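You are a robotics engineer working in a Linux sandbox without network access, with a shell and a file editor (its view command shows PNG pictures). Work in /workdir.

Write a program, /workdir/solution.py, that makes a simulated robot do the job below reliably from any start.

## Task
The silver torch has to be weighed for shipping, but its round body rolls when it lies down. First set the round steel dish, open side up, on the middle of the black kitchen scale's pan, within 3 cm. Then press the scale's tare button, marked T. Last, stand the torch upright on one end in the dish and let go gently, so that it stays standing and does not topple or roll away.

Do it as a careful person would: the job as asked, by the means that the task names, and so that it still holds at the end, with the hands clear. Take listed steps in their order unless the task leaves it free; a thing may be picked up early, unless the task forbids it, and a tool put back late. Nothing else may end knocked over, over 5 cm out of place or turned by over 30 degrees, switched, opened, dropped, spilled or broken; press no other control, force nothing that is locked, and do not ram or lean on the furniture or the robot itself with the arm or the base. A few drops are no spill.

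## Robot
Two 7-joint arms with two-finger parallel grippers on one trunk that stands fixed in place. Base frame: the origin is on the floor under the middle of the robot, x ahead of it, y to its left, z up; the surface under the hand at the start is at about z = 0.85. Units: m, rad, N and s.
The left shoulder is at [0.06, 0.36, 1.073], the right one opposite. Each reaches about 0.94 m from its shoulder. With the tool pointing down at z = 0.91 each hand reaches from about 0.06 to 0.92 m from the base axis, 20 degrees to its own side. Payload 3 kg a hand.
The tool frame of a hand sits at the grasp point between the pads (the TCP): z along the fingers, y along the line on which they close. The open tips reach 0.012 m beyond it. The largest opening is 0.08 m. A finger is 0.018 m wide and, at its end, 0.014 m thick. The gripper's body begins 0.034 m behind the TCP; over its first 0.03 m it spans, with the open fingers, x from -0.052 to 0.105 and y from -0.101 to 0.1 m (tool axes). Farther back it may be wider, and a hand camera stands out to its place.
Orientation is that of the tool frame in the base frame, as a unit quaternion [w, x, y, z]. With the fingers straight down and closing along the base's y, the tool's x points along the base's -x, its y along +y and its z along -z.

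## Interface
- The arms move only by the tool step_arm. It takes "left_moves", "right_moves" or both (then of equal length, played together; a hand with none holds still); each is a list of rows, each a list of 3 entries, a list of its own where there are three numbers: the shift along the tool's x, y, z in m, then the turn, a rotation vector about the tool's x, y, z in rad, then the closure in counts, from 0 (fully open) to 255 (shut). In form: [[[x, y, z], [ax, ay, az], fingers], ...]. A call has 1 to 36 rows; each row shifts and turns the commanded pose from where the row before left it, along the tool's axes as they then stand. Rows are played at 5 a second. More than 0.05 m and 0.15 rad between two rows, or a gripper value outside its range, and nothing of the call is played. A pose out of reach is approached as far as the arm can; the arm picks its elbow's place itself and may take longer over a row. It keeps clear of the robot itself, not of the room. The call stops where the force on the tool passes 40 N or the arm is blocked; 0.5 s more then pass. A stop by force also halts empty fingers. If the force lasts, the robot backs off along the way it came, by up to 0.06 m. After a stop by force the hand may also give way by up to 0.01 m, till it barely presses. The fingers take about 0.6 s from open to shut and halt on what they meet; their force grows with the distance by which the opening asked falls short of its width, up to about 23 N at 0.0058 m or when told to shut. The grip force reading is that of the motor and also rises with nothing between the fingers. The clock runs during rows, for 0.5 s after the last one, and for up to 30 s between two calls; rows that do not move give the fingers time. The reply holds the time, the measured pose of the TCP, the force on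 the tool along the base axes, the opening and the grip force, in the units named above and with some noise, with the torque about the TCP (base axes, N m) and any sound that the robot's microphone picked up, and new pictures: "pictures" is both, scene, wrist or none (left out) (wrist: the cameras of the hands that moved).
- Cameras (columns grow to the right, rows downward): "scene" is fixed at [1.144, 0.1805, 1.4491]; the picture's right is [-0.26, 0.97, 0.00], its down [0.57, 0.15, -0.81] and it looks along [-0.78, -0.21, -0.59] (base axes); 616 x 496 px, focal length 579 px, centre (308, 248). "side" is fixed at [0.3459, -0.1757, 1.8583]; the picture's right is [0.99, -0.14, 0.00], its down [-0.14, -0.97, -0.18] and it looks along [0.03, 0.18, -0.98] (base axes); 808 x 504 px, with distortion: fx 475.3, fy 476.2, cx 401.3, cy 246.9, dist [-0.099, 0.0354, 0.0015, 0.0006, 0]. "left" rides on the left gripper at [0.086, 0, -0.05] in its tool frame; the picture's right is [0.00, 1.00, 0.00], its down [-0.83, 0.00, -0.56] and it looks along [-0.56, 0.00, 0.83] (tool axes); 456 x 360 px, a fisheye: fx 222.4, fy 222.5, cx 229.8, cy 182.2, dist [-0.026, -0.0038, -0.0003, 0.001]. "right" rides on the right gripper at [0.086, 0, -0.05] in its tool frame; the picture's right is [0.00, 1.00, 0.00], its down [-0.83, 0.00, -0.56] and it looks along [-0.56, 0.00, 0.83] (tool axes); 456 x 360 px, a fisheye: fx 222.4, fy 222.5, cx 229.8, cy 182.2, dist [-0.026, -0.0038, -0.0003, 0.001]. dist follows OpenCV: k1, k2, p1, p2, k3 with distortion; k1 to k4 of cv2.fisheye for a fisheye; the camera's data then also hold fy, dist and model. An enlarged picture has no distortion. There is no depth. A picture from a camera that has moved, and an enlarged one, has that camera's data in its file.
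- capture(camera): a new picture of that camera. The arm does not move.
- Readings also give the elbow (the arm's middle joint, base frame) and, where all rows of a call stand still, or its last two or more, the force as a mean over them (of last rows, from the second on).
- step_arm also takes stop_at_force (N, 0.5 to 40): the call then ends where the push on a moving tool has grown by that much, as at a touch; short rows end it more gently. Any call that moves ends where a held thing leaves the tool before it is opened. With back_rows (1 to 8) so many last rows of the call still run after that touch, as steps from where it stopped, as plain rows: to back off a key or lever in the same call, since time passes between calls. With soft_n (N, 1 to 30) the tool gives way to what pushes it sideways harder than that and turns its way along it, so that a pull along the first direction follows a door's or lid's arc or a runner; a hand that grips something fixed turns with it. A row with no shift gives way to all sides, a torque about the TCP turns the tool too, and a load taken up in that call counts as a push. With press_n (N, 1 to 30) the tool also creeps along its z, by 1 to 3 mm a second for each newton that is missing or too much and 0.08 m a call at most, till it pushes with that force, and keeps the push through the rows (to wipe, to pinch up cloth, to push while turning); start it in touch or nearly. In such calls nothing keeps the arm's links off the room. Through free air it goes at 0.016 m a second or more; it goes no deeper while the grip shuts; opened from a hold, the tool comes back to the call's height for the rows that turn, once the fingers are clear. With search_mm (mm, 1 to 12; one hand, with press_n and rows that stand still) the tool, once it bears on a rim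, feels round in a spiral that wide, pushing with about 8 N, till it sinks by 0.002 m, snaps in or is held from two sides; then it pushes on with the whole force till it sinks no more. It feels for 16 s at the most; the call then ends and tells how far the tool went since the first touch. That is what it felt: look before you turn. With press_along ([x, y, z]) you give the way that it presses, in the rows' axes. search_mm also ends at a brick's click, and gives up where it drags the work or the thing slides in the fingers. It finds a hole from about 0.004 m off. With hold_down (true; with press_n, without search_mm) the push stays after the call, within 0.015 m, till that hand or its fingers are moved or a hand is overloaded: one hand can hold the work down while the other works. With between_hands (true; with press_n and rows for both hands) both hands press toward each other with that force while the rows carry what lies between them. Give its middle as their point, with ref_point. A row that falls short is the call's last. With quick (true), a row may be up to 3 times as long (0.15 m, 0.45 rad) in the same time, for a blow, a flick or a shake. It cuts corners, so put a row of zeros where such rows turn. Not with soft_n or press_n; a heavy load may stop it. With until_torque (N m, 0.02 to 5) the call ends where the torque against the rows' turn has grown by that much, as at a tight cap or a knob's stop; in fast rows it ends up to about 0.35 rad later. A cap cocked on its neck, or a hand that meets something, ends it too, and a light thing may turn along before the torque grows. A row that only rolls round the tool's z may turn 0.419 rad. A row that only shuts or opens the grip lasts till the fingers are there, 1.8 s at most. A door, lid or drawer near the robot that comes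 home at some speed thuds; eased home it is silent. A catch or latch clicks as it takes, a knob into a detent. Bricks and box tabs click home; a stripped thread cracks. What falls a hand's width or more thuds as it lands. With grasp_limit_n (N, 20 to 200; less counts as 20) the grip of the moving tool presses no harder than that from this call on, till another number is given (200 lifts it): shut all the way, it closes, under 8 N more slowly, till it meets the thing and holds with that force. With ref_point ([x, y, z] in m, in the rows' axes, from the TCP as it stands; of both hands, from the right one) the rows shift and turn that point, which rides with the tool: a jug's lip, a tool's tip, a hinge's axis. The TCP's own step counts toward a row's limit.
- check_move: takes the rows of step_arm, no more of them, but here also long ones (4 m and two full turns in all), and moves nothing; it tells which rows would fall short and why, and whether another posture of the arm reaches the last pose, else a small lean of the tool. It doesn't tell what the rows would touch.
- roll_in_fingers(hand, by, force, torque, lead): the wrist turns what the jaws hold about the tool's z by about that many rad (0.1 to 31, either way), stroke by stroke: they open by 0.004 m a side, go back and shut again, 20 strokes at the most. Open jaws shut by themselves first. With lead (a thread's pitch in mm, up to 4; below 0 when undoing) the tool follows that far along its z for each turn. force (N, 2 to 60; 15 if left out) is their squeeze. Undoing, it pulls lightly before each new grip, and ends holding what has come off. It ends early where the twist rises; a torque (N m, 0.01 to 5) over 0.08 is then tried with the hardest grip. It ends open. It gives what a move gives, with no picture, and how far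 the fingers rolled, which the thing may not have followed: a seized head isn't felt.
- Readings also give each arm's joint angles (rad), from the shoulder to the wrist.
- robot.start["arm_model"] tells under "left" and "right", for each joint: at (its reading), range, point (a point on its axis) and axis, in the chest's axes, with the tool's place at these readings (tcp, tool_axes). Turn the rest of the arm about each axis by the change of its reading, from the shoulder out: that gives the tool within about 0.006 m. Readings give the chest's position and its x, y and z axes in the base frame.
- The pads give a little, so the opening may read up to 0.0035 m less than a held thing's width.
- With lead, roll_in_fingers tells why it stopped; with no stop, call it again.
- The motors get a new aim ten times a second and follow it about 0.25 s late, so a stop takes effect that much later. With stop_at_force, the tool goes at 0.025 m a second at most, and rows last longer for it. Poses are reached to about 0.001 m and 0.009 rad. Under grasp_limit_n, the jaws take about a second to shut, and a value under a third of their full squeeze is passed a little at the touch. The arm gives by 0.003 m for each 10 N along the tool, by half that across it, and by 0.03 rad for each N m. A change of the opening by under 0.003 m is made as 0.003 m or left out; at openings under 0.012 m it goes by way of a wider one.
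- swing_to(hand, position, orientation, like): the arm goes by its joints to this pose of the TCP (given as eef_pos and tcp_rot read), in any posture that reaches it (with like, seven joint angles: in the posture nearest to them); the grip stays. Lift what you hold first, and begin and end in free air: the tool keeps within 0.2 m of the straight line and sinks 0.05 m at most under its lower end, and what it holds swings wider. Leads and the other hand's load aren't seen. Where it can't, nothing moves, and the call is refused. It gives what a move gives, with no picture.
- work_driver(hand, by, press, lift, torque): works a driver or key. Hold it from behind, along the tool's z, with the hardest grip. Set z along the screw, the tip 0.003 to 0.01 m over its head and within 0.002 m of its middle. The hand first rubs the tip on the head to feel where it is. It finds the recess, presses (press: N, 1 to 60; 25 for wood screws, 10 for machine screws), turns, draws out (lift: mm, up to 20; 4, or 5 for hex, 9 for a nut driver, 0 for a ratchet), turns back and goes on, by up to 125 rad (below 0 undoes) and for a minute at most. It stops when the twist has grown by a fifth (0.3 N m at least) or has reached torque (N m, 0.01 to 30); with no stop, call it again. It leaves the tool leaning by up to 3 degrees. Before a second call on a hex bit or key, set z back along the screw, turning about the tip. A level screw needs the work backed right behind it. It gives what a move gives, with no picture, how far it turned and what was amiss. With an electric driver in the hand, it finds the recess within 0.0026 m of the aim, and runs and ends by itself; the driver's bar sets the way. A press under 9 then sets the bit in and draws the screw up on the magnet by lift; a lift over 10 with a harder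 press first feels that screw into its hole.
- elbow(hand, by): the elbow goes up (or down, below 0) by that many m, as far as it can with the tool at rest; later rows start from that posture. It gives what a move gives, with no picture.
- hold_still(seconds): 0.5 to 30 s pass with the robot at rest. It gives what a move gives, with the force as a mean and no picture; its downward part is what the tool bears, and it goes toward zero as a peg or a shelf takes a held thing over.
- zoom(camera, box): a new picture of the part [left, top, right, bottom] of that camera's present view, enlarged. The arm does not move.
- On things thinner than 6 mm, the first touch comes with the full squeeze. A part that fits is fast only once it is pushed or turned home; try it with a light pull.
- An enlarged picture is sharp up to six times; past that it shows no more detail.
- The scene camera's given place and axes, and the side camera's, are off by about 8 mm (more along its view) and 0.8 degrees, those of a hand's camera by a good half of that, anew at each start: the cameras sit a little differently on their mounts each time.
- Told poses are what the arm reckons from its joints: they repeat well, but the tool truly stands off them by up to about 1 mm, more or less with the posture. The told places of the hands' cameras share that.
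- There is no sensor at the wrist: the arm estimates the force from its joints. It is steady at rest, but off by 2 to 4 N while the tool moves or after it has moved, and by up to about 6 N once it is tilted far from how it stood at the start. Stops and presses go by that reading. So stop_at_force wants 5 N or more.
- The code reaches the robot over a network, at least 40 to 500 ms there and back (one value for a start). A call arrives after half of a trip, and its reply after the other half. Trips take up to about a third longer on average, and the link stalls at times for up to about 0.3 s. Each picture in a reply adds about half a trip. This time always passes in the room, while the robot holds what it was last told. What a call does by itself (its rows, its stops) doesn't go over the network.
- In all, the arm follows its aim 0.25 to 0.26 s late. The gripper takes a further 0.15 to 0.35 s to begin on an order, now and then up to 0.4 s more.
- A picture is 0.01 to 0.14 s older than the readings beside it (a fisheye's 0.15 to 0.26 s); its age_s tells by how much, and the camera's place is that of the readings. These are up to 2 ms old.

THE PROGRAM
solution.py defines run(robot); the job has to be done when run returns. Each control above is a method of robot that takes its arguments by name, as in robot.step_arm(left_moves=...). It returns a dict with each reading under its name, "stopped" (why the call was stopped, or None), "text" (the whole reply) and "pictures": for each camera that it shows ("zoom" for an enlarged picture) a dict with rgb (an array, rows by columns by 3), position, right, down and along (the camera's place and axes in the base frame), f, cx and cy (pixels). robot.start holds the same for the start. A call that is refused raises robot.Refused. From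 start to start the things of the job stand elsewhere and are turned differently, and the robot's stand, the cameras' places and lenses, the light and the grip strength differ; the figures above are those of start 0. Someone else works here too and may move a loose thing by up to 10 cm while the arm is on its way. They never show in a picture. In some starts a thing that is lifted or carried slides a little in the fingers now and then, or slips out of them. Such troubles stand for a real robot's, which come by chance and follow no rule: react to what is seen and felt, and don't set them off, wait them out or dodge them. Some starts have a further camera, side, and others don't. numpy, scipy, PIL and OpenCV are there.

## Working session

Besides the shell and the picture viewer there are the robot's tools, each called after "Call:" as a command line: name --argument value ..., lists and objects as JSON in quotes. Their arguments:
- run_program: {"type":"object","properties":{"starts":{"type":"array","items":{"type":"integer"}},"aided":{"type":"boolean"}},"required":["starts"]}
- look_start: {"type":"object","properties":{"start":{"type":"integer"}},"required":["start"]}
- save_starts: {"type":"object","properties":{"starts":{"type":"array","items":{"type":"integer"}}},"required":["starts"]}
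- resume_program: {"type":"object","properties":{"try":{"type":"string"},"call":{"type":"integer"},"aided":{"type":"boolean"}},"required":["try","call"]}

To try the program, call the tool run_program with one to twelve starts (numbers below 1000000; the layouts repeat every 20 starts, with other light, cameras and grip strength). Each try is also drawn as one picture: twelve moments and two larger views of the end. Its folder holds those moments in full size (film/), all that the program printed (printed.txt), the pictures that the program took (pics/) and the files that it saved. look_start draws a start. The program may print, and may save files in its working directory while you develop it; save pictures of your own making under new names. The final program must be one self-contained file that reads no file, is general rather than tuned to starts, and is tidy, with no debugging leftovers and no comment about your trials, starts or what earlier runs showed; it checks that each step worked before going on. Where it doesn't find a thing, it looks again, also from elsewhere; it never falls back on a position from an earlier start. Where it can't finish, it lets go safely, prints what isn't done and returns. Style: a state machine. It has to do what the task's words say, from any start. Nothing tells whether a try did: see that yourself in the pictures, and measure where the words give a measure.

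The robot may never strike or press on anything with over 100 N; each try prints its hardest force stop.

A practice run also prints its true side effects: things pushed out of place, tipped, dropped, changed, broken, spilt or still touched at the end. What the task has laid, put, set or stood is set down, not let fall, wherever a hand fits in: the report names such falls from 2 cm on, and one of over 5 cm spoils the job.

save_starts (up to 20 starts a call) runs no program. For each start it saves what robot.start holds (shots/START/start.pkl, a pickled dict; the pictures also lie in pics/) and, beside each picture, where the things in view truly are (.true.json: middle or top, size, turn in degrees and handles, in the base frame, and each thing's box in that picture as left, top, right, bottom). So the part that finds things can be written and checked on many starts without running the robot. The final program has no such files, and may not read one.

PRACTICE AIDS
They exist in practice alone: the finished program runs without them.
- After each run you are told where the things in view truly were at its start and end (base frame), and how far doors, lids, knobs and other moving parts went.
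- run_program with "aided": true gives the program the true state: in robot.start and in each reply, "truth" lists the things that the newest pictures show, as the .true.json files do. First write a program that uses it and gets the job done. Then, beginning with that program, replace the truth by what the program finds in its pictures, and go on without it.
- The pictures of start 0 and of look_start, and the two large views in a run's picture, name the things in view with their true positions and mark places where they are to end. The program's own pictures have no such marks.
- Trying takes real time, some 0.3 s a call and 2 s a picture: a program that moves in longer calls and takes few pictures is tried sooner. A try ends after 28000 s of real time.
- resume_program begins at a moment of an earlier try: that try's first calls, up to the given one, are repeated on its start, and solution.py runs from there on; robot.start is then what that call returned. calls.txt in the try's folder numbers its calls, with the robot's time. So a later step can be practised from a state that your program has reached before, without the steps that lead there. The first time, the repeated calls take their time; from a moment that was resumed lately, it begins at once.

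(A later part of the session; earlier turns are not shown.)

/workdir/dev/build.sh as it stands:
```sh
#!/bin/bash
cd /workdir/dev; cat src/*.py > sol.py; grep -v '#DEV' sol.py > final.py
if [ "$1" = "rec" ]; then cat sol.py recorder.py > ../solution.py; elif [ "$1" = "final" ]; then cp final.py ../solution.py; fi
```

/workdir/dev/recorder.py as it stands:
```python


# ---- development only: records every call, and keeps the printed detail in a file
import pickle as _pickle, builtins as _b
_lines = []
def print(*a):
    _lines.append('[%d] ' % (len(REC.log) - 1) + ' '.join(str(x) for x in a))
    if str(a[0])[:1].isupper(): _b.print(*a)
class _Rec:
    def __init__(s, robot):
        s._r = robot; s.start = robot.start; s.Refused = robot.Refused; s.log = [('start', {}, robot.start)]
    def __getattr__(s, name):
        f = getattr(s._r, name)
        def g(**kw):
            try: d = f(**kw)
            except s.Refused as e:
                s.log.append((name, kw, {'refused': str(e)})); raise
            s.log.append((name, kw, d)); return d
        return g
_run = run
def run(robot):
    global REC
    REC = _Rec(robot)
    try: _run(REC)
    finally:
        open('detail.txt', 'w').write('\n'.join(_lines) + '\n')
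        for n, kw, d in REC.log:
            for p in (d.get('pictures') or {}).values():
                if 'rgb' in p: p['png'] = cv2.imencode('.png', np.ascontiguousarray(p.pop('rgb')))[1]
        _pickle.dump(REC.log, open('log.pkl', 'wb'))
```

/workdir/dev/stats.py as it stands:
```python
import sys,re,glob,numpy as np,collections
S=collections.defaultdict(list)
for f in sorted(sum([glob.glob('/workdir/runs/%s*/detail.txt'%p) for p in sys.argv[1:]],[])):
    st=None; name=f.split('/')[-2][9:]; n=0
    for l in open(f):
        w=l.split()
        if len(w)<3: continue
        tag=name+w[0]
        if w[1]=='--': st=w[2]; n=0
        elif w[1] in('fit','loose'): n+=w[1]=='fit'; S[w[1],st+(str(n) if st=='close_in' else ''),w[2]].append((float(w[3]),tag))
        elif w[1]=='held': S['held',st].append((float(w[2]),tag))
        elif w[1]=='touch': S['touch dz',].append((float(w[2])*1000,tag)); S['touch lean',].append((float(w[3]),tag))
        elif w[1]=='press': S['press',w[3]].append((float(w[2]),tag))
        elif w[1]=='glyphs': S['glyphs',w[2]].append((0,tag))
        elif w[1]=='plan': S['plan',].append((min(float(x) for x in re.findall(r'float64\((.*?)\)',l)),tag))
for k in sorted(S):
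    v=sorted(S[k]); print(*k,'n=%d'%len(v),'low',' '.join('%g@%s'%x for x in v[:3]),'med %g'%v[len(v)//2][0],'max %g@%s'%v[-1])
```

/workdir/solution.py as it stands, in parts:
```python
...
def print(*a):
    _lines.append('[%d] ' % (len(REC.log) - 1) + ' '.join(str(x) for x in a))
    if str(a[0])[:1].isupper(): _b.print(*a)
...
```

```bash
cd /workdir; python dev/stats.py 026; for r in runs/026_*; do echo == $r; grep -E "held|Setback|-- (carry|align|set_down)" $r/detail.txt | cut -c1-110 | head -90; done | head -330
```

```text
fit close_in1 dish n=8 low 0.65@3506[13] 0.65@3809[14] 0.65@4115[13] med 0.71 max 0.77@3910[14]
fit close_in1 scale n=6 low 0.56@4217[82] 0.71@3506[73] 0.71@3809[70] med 0.72 max 0.76@4115[90]
fit close_in1 torch n=12 low 0.39@4115[140] 0.4@4115[173] 0.41@4217[112] med 0.5 max 0.59@4012[103]
fit close_in2 dish n=8 low 0.11@4012[18] 0.58@4115[16] 0.62@3809[17] med 0.73 max 0.87@3910[17]
fit close_in2 scale n=6 low 0.5@3910[73] 0.5@4115[93] 0.57@3809[73] med 0.59 max 0.87@4012[84]
fit close_in2 torch n=12 low 0.39@4115[115] 0.47@4115[176] 0.47@4217[115] med 0.53 max 0.68@4115[141]
fit close_in3 torch n=2 low 0.39@4115[144] 0.49@4115[116] med 0.49 max 0.49@4115[116]
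fit close_in4 torch n=1 low 0.51@4115[145] med 0.51 max 0.51@4115[145]
fit survey dish n=31 low 0.42@4217[154] 0.49@4115[211] 0.52@3910[134] med 0.64 max 0.82@3910[8]
fit survey scale n=31 low 0.66@3809[131] 0.66@4217[153] 0.67@3809[84] med 0.71 max 0.86@4115[31]
fit survey torch n=55 low 0.13@4217[74] 0.15@4217[104] 0.15@4217[76] med 0.48 max 0.81@4012[131]
held align n=12 low 0.58@4115[71] 0.73@3910[51] 0.74@3506[54] med 0.85 max 0.91@4217[141]
held carry n=165 low 0.62@4217[123] 0.64@3809[101] 0.64@4012[118] med 0.82 max 0.92@4217[137]
held set_down n=12 low 0.76@4115[73] 0.76@4217[57] 0.78@3910[53] med 0.86 max 0.91@4012[163]
loose close_in1 torch n=2 low 0.21@4012[136] 0.22@4217[112] med 0.22 max 0.22@4217[112]
loose close_in2 dish n=3 low 0.19@4012[18] 0.22@4012[18] 0.33@4012[18] med 0.22 max 0.33@4012[18]
loose close_in2 torch n=1 low 0.29@4115[176] med 0.29 max 0.29@4115[176]
loose survey torch n=54 low 0.02@4115[167] 0.05@4115[166] 0.05@4217[104] med 0.18 max 0.33@4217[106]
plan n=26 low 4.6@3809[65] 4.6@4012[76] 4.6@4217[77] med 24.5 max 46@3506[8]
press True n=6 low 0.8812@3910[75] 0.8813@3506[78] 0.8814@3809[75] med 0.8814 max 0.8817@4115[95]
touch dz n=12 low 0.1@3809[121] 0.1@4012[64] 0.4@4115[200] med 1.4 max 5.7@3910[123]
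touch lean n=12 low 0.002@3506[201] 0.002@3506[56] 0.002@4012[64] med 0.004 max 0.007@4217[143]
== runs/026_start3506
[18] -- carry
[20] held 0.74 0.52 [ 0.0009 -0.0568  0.0533] [-0.02  0.01  0.04]
[22] held 0.78 0.76 [ 0.0017 -0.0566  0.0544] [-0.    0.01 -0.  ]
[24] held 0.79 0.77 [ 0.0007 -0.0573  0.0547] [0.01 0.02 0.01]
[26] held 0.82 0.75 [ 0.0012 -0.0569  0.0548] [0.01 0.01 0.01]
[28] held 0.75 0.47 [-0.0002 -0.0567  0.0564] [ 0.01  0.02 -0.01]
[30] held 0.73 0.71 [-0.     -0.0567  0.0564] [-0.    0.01  0.02]
[32] held 0.77 0.52 [ 0.0026 -0.0533  0.0541] [-0.02  0.05  0.04]
[34] held 0.82 0.78 [ 0.0023 -0.053   0.054 ] [-0.01 -0.03 -0.05]
[36] held 0.88 0.83 [ 0.0023 -0.0538  0.0536] [-0.   -0.01  0.02]
[38] held 0.89 0.85 [ 0.0024 -0.0536  0.0536] [-0.   -0.01 -0.  ]
[40] held 0.86 0.81 [ 0.0022 -0.0538  0.0533] [-0.   -0.02 -0.01]
[42] held 0.83 0.72 [ 0.002  -0.0541  0.0547] [0.   0.02 0.  ]
[44] held 0.82 0.81 [ 0.0014 -0.0542  0.0546] [0.   0.   0.02]
[46] held 0.81 0.75 [ 0.0013 -0.0539  0.0548] [-0.   -0.03 -0.07]
[48] held 0.79 0.74 [ 0.0009 -0.0539  0.0544] [-0.01 -0.02 -0.08]
[50] held 0.74 0.76 [ 0.0017 -0.054   0.0546] [-0.   -0.02 -0.06]
[52] held 0.78 0.74 [ 0.0012 -0.0548  0.055 ] [0.   0.02 0.04]
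[52] -- align
[54] held 0.74 0.74 [ 0.001  -0.0541  0.0545] [-0.01 -0.02 -0.08]
[54] -- set_down
[56] held 0.79 0.71 [ 0.0013 -0.0539  0.0547] [ 0.01 -0.02 -0.05]
[100] -- carry
[101] Setback in carry: the load has slipped out of the fingers
[123] -- carry
[125] held 0.77 0.68 [-0.0155  0.0011  0.0032] [-0.    0.01  0.  ]
[127] held 0.79 0.76 [-0.0148  0.0007  0.0033] [-0.    0.02  0.  ]
[128] Setback in carry: the load has slipped out of the fingers
[150] -- carry
[152] held 0.74 0.68 [-0.0154  0.0005  0.0032] [-0.    0.01  0.  ]
[153] Setback in carry: the load has slipped out of the fingers
[175] -- carry
[177] held 0.82 0.81 [-0.0149  0.0004  0.0032] [-0.    0.01 -0.  ]
[179] held 0.82 0.8 [-0.0148  0.0002  0.0032] [0.   0.01 0.  ]
[181] held 0.8 0.8 [-0.0142  0.0001  0.0033] [0.   0.02 0.01]
[183] held 0.81 0.81 [-0.0148 -0.0002  0.0033] [-0.    0.01  0.  ]
[185] held 0.81 0.8 [-0.0152  0.0003  0.0031] [ 0.  0. -0.]
[187] held 0.78 0.69 [-0.0149 -0.0005  0.0035] [0.   0.03 0.01]
[189] held 0.9 0.79 [-0.0144  0.0005  0.0036] [0.   0.04 0.  ]
[191] held 0.85 0.81 [-0.0137 -0.001   0.0036] [ 0.   -0.    0.01]
[193] held 0.83 0.82 [-0.014   0.0003  0.0036] [ 0.  0. -0.]
[195] held 0.82 0.8 [-0.0153 -0.0011  0.0034] [-0.   -0.02  0.02]
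[197] held 0.88 0.87 [-0.0134  0.0004  0.0037] [0.   0.01 0.  ]
[197] -- align
[199] held 0.87 0.88 [-0.0131  0.0006  0.0039] [ 0.    0.02 -0.  ]
[199] -- set_down
[201] held 0.89 0.88 [-0.0141  0.0001  0.0036] [ 0. -0. -0.]
== runs/026_start3809
[19] -- carry
[21] held 0.79 0.5 [ 0.0067 -0.0572  0.055 ] [-0.   -0.01  0.05]
[23] held 0.82 0.8 [ 0.0063 -0.0572  0.0547] [-0.   -0.02 -0.05]
[25] held 0.82 0.78 [ 0.0064 -0.0572  0.0545] [-0.    0.    0.02]
[27] held 0.82 0.81 [ 0.006  -0.0567  0.0541] [-0.01 -0.01  0.  ]
[29] held 0.81 0.81 [ 0.0068 -0.057   0.0546] [-0.  0.  0.]
[31] held 0.75 0.74 [ 0.0073 -0.0541  0.0502] [-0.02 -0.01  0.02]
[33] held 0.86 0.75 [ 0.0078 -0.0531  0.0488] [-0.02 -0.01  0.01]
[35] held 0.83 0.79 [ 0.0073 -0.0531  0.049 ] [0.   0.01 0.03]
[37] held 0.86 0.84 [ 0.0069 -0.0534  0.0488] [ 0.   -0.01 -0.05]
[39] held 0.83 0.82 [ 0.0079 -0.0533  0.0492] [-0. -0. -0.]
[41] held 0.85 0.71 [ 0.0069 -0.0527  0.0494] [ 0.   -0.02 -0.06]
[43] held 0.86 0.85 [ 0.0072 -0.0532  0.0498] [0.   0.01 0.02]
[45] held 0.86 0.77 [ 0.0079 -0.0535  0.0488] [ 0.   -0.01 -0.03]
[47] held 0.83 0.77 [ 0.0075 -0.0528  0.0484] [ 0.    0.   -0.01]
[49] held 0.81 0.78 [ 0.0066 -0.0535  0.0502] [0.01 0.01 0.03]
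[49] -- align
[51] held 0.86 0.76 [ 0.0072 -0.0533  0.0491] [ 0.01 -0.01 -0.05]
[51] -- set_down
[53] held 0.9 0.85 [ 0.0073 -0.0533  0.0492] [ 0.   -0.   -0.02]
[97] -- carry
[99] held 0.68 0.6 [-0.0155  0.0002  0.0036] [-0.    0.04  0.01]
[101] held 0.64 0.65 [-0.0145 -0.0019  0.0036] [0.   0.03 0.03]
[103] held 0.75 0.73 [-0.0147 -0.0003  0.0034] [0.   0.02 0.01]
[105] held 0.8 0.78 [-0.0144  0.0005  0.0034] [0.   0.02 0.  ]
[107] held 0.8 0.68 [-0.0154  0.0035  0.0032] [ 0.    0.01 -0.03]
[109] held 0.74 0.74 [-0.0152  0.0033  0.0032] [-0.  0.  0.]
[111] held 0.8 0.77 [-0.0165  0.0038  0.0029] [ 0.   -0.02 -0.  ]
[113] held 0.84 0.71 [-0.0167  0.0003  0.003 ] [-0.   -0.01  0.04]
[115] held 0.88 0.85 [-0.0163  0.0012  0.0029] [-0. -0. -0.]
[117] held 0.87 0.82 [-0.015   0.0012  0.0033] [ 0.    0.02 -0.  ]
[117] -- align
[119] held 0.84 0.84 [-0.0144  0.0011  0.0034] [-0.    0.03 -0.01]
[119] -- set_down
[121] held 0.89 0.85 [-0.0159  0.0013  0.0031] [-0.    0.01 -0.  ]
== runs/026_start3910
[19] -- carry
[21] held 0.92 0.79 [0.0022 0.0565 0.0528] [ 0.02 -0.01 -0.07]
[23] held 0.9 0.84 [0.0021 0.0563 0.0535] [ 0.    0.02 -0.06]
[25] held 0.9 0.86 [0.0019 0.0567 0.0524] [ 0.    0.   -0.03]
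[27] held 0.82 0.75 [0.0032 0.0564 0.0535] [-0.   -0.03  0.05]
[29] held 0.84 0.68 [0.0036 0.0557 0.0528] [ 0.01 -0.   -0.03]
[31] held 0.84 0.66 [0.0039 0.054  0.0495] [0.01 0.02 0.  ]
[33] held 0.85 0.68 [0.0048 0.0533 0.0502] [-0.    0.02 -0.03]
[35] held 0.86 0.8 [0.0048 0.0535 0.0502] [-0.   -0.01  0.05]
[37] held 0.74 0.83 [0.0021 0.0546 0.0516] [-0.01 -0.01  0.01]
[39] held 0.8 0.71 [-0.001   0.0579  0.0548] [-0.02 -0.04  0.01]
[41] held 0.79 0.8 [0.0028 0.0571 0.0528] [-0.    0.01 -0.09]
[43] held 0.82 0.77 [-0.0008  0.0572  0.0558] [-0.02 -0.04  0.04]
[45] held 0.79 0.77 [0.0005 0.0572 0.0549] [-0.02 -0.04  0.03]
[47] held 0.74 0.79 [0.0041 0.0542 0.0513] [ 0.    0.01 -0.05]
[49] held 0.76 0.73 [0.001  0.0575 0.0544] [-0.02 -0.04  0.04]
[49] -- align
[51] held 0.73 0.73 [0.0009 0.0574 0.0546] [-0.02 -0.03  0.02]
[51] -- set_down
[53] held 0.78 0.76 [0.0051 0.0543 0.0498] [-0.    0.    0.01]
[97] -- carry
[99] held 0.73 0.64 [-0.0163  0.0003  0.003 ] [ 0.   -0.01  0.01]
[101] held 0.75 0.71 [-0.0154  0.0002  0.003 ] [-0.   -0.    0.01]
[103] held 0.82 0.79 [-0.0158  0.0003  0.003 ] [-0. -0.  0.]
[105] held 0.82 0.76 [-0.0159  0.0003  0.0033] [-0.    0.01  0.  ]
[107] held 0.83 0.8 [-0.0158  0.0001  0.0028] [-0.   -0.02  0.  ]
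[109] held 0.86 0.81 [-0.0164 -0.0003  0.0029] [ 0.   -0.01 -0.  ]
[111] held 0.84 0.82 [-0.0156  0.0009  0.0029] [ 0.   -0.01 -0.  ]
[113] held 0.85 0.84 [-0.0153 -0.0003  0.0032] [-0.    0.01  0.01]
[115] held 0.9 0.87 [-0.0167 -0.0002  0.0027] [-0.   -0.02  0.  ]
[117] held 0.87 0.84 [-0.0161 -0.0008  0.0027] [-0.   -0.02  0.01]
[119] held 0.89 0.89 [-0.0152  0.0012  0.0033] [ 0.    0.01 -0.01]
[119] -- align
[121] held 0.88 0.87 [-0.0148  0.0006  0.0033] [ 0.    0.02 -0.01]
[121] -- set_down
[123] held 0.9 0.87 [-0.0163  0.0008  0.0028] [ 0.   -0.02 -0.01]
== runs/026_start4012
[30] -- carry
[32] held 0.82 0.45 [ 0.0014 -0.0556  0.0529] [-0.04 -0.04 -0.01]
[34] held 0.85 0.81 [ 0.0021 -0.0555  0.0529] [ 0.01  0.01 -0.02]
[36] held 0.86 0.77 [ 0.0019 -0.0568  0.0545] [ 0.01 -0.   -0.04]
[38] held 0.86 0.76 [ 0.0016 -0.0566  0.0552] [ 0.01 -0.01 -0.06]
[40] held 0.85 0.85 [ 0.0012 -0.0565  0.0551] [-0.    0.01  0.01]
[42] held 0.86 0.84 [ 0.001  -0.057   0.0553] [0.   0.   0.01]
[44] held 0.82 0.76 [ 0.0021 -0.0549  0.0522] [-0.01  0.02  0.03]
[46] held 0.83 0.83 [ 0.002  -0.0556  0.0537] [-0.01  0.    0.02]
[48] held 0.85 0.79 [ 0.0015 -0.0568  0.0541] [-0.01 -0.    0.02]
[50] held 0.8 0.73 [-0.     -0.0569  0.0551] [ 0.  0. -0.]
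[52] held 0.82 0.78 [ 0.0028 -0.0549  0.0529] [-0.01  0.02  0.05]
[54] held 0.81 0.75 [ 0.0018 -0.0568  0.0546] [-0.01  0.01  0.03]
[56] held 0.79 0.71 [ 0.0012 -0.0572  0.0556] [-0.01  0.01  0.04]
[58] held 0.86 0.75 [ 0.0036 -0.0532  0.0511] [-0.02  0.04  0.08]
[60] held 0.85 0.74 [ 0.004  -0.0526  0.052 ] [-0.01  0.02  0.03]
[60] -- align
[62] held 0.82 0.78 [ 0.0031 -0.0533  0.0512] [ 0.01 -0.01 -0.01]
[62] -- set_down
[64] held 0.85 0.76 [ 0.0023 -0.0536  0.0515] [ 0.02 -0.    0.01]
[108] -- carry
[110] held 0.84 0.79 [-0.0156  0.0002  0.0028] [ 0.   -0.01 -0.01]
[112] held 0.7 0.65 [-0.017 -0.004  0.003] [ 0.   -0.    0.05]
[114] held 0.84 0.76 [-0.0154 -0.0003  0.0034] [-0.    0.02  0.  ]
[116] held 0.79 0.7 [-0.0146  0.001   0.0037] [-0.    0.04 -0.02]
[118] held 0.64 0.59 [-0.0148 -0.0017  0.0035] [0.   0.03 0.02]
[119] Setback in carry: the load has slipped out of the fingers
[141] -- carry
[143] held 0.7 0.58 [-0.0153 -0.0015  0.0034] [0.   0.02 0.02]
[145] held 0.68 0.66 [-0.0156 -0.0022  0.003 ] [-0.   -0.03  0.01]
[147] held 0.7 0.59 [-0.0161  0.0005  0.003 ] [ 0.   -0.02 -0.02]
[149] held 0.78 0.69 [-0.0187  0.0023  0.0027] [ 0.   -0.02 -0.01]
[151] held 0.86 0.84 [-0.0152  0.002   0.0034] [-0.    0.02 -0.02]
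[153] held 0.82 0.82 [-0.0161  0.0009  0.0031] [-0.    0.01 -0.01]
[155] held 0.75 0.74 [-0.0173  0.003   0.0029] [ 0.   -0.01 -0.02]
[157] held 0.79 0.78 [-0.016  0.001  0.003] [-0.   -0.01 -0.  ]
[159] held 0.91 0.87 [-0.0167  0.0021  0.003 ] [ 0.   -0.   -0.02]
[159] -- align
[161] held 0.87 0.86 [-0.0165  0.0016  0.003 ] [ 0.    0.   -0.01]
[161] -- set_down
[163] held 0.91 0.84 [-0.0156  0.0024  0.003 ] [ 0.    0.   -0.02]
== runs/026_start4115
[18] -- carry
[20] held 0.83 0.06 [ 0.007  -0.0531  0.0666] [-0.03 -0.03 -0.04]
[21] Setback in carry: the load has slipped out of the fingers
[43] -- carry
[45] held 0.71 0.66 [-0.0049  0.0571  0.0553] [ 0.01 -0.02  0.03]
[47] held 0.7 0.69 [-0.0032  0.0567  0.0546] [ 0.    0.01 -0.01]
[49] held 0.89 0.66 [-0.      0.0526  0.0503] [ 0.02  0.02 -0.02]
[51] held 0.86 0.85 [-0.0001  0.0529  0.051 ] [-0.    0.    0.01]
[53] held 0.88 0.84 [0.0003 0.0532 0.0502] [0.   0.   0.01]
[55] held 0.85 0.79 [0.0006 0.0535 0.0504] [-0.  0.  0.]
[57] held 0.86 0.86 [-0.0001  0.0525  0.0497] [ 0.   -0.02  0.04]
[59] held 0.69 0.8 [-0.0056  0.0566  0.0548] [-0.01 -0.03  0.  ]
[61] held 0.66 0.83 [-0.0049  0.055   0.0537] [-0.01 -0.02  0.  ]
[63] held 0.69 0.82 [-0.0047  0.0555  0.0544] [-0.01 -0.02 -0.01]
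[65] held 0.7 0.8 [-0.0043  0.0561  0.0547] [-0.01 -0.04  0.04]
[67] held 0.66 0.77 [-0.004   0.0536  0.0531] [-0.01  0.   -0.04]
[69] held 0.77 0.78 [-0.0008  0.0531  0.0516] [-0.   -0.   -0.01]
[69] -- align
[71] held 0.58 0.77 [-0.0032  0.0544  0.0525] [-0.01 -0.   -0.03]
[71] -- set_down
[73] held 0.76 0.77 [-0.0009  0.053   0.0507] [-0.01 -0.01  0.01]
[118] -- carry
[120] held 0.75 0.55 [-0.0156  0.0011  0.0036] [-0.    0.03 -0.01]
[122] held 0.83 0.85 [-0.0165  0.0001  0.0032] [-0.   -0.02  0.01]
[123] Setback in carry: the load has slipped out of the fingers
[147] -- carry
[149] held 0.85 0.71 [-0.0148  0.0004  0.0035] [-0.    0.03  0.01]
[151] held 0.82 0.78 [-0.0154  0.0014  0.0034] [ 0.   -0.01 -0.03]
[153] held 0.74 0.73 [-0.0165  0.0014  0.0032] [ 0.   -0.01 -0.02]
[154] Setback in carry: the load has slipped out of the fingers
[178] -- carry
[180] held 0.73 0.7 [-0.016   0.0021  0.0032] [ 0.    0.01 -0.02]
[182] held 0.82 0.74 [-0.0157  0.0016  0.0034] [-0.    0.02 -0.02]
[184] held 0.75 0.6 [-0.0166  0.0023  0.0032] [ 0.    0.01 -0.03]
[186] held 0.78 0.73 [-0.0154  0.001   0.0036] [-0.    0.02  0.01]
[188] held 0.84 0.82 [-0.0168  0.0003  0.0032] [-0.   -0.    0.02]
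[190] held 0.83 0.79 [-0.0156  0.0002  0.0034] [0.   0.01 0.03]
[192] held 0.83 0.79 [-0.0157  0.0005  0.0034] [0.   0.01 0.02]
[194] held 0.76 0.69 [-0.0159  0.0011  0.0034] [-0.    0.01  0.  ]
[196] held 0.88 0.83 [-0.0157  0.0008  0.0034] [0.   0.01 0.01]
[196] -- align
[198] held 0.85 0.85 [-0.0154  0.0016  0.0038] [0.   0.04 0.01]
[198] -- set_down
[200] held 0.86 0.8 [-0.0159 -0.0001  0.0034] [-0.    0.01  0.03]
== runs/026_start4217
[23] -- carry
[25] held 0.85 0.75 [0.0006 0.0543 0.0505] [ 0.02 -0.04  0.12]
[27] held 0.88 0.82 [-0.0018  0.0568  0.0526] [-0.01  0.01 -0.04]
[29] held 0.89 0.85 [-0.0017  0.0568  0.0532] [-0.01  0.01 -0.05]
[31] held 0.87 0.81 [-0.0031  0.0569  0.0534] [-0.01  0.01 -0.05]
[33] held 0.91 0.82 [0.0004 0.0523 0.049 ] [-0.    0.04 -0.11]
[35] held 0.88 0.79 [0.0003 0.0531 0.0488] [-0.    0.02 -0.06]
[37] held 0.82 0.76 [-0.0027  0.0568  0.0525] [-0.01 -0.02  0.03]
[39] held 0.82 0.76 [-0.0043  0.0562  0.0537] [-0.01  0.01 -0.06]
[41] held 0.78 0.77 [-0.0033  0.0565  0.0535] [-0.01 -0.01  0.  ]
[43] held 0.77 0.79 [-0.0021  0.056   0.0526] [-0.01  0.   -0.04]
[45] held 0.83 0.74 [0.0006 0.0527 0.048 ] [ 0.    0.02 -0.06]
[47] held 0.85 0.75 [0.0008 0.0529 0.0492] [ 0.01  0.02 -0.06]
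[49] held 0.79 0.77 [0.0012 0.053  0.0494] [ 0.    0.01 -0.03]
[51] held 0.77 0.75 [0.0002 0.0536 0.0498] [ 0.    0.02 -0.04]
[53] held 0.8 0.73 [0.0008 0.0537 0.049 ] [ 0.    0.01 -0.04]
[53] -- align
[55] held 0.77 0.71 [0.0009 0.0528 0.0491] [ 0.    0.02 -0.06]
[55] -- set_down
[57] held 0.76 0.73 [-0.0008  0.0549  0.0507] [-0.   -0.01  0.01]
[117] -- carry
[119] held 0.65 0.58 [-0.0155 -0.0011  0.0034] [0.   0.02 0.01]
[121] held 0.64 0.58 [-0.0164 -0.0005  0.0031] [-0.  0.  0.]
[123] held 0.62 0.58 [-0.0161  0.0003  0.003 ] [ 0.   -0.   -0.01]
[125] held 0.77 0.72 [-0.0158 -0.0001  0.0031] [-0.  0.  0.]
[127] held 0.71 0.66 [-0.0161 -0.      0.0031] [-0.  0. -0.]
[129] held 0.66 0.55 [-0.019  -0.0009  0.0026] [-0.   -0.02  0.01]
[131] held 0.88 0.8 [-0.0153 -0.0001  0.0032] [-0.    0.03 -0.02]
[133] held 0.88 0.81 [-0.0162 -0.0001  0.0031] [-0.    0.03 -0.02]
[135] held 0.91 0.79 [-0.0157 -0.0001  0.0031] [-0.    0.03 -0.02]
[137] held 0.92 0.92 [-0.0156  0.0007  0.003 ] [-0.   -0.   -0.01]
[139] held 0.89 0.91 [-0.0152  0.0003  0.0034] [-0.    0.02 -0.01]
[139] -- align
[141] held 0.91 0.93 [-0.0149  0.0003  0.0034] [ 0.    0.02 -0.  ]
[141] -- set_down
[143] held 0.84 0.84 [-0.0156 -0.0002  0.0032] [-0.    0.01  0.  ]
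```

View /workdir/runs/026_start4115/film.png

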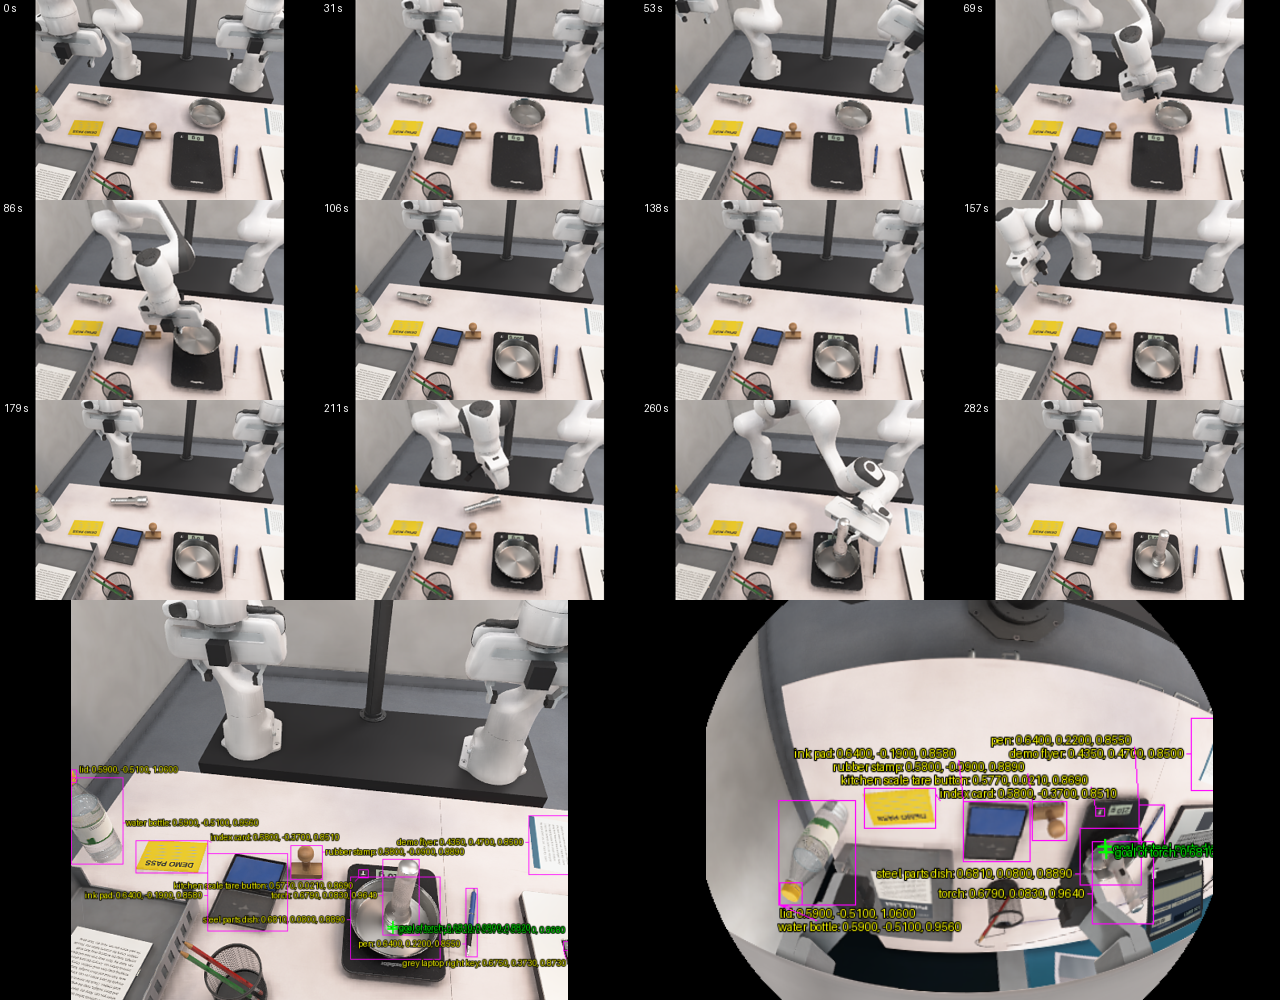

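```bash
cd /workdir; cp -r dev/src /tmp/src_026; dev/build.sh final; cp solution.py /tmp/final_026.py; wc -l solution.py; awk 'length>100' solution.py; grep -n "print(\|DEV\|open(\|pickle\|truth" solution.py; python -m pyflakes solution.py 2>&1 | head; python - <<'E'
import ast,re,collections
src=open('/workdir/solution.py').read()
t=ast.parse(src)
names=[n.name for n in ast.walk(t) if isinstance(n,(ast.FunctionDef,ast.ClassDef))]
names+=[x.id for n in ast.walk(t) if isinstance(n,ast.Assign) for g in n.targets for x in ast.walk(g) if isinstance(x,ast.Name) and x.id.isupper()]
print([n for n in set(names) if len(re.findall(r'\b'+n+r'\b',src))<2])
E
```

```text
1378 solution.py
1157:                print(f"Setback in {state.__name__}: {trouble}")
1279:                print(f"The {thing.NAME} is not where it was seen before.")
1363:        print("Done: the dish is on the pan, the scale is tared and the torch stands in the dish.")
1370:            print(f"The hand could not be brought clear: {trouble}")
1374:        print("Not done:", ", ".join(missing) or "the last check that all still stands")
python3.13: No module named pyflakes
[]
```

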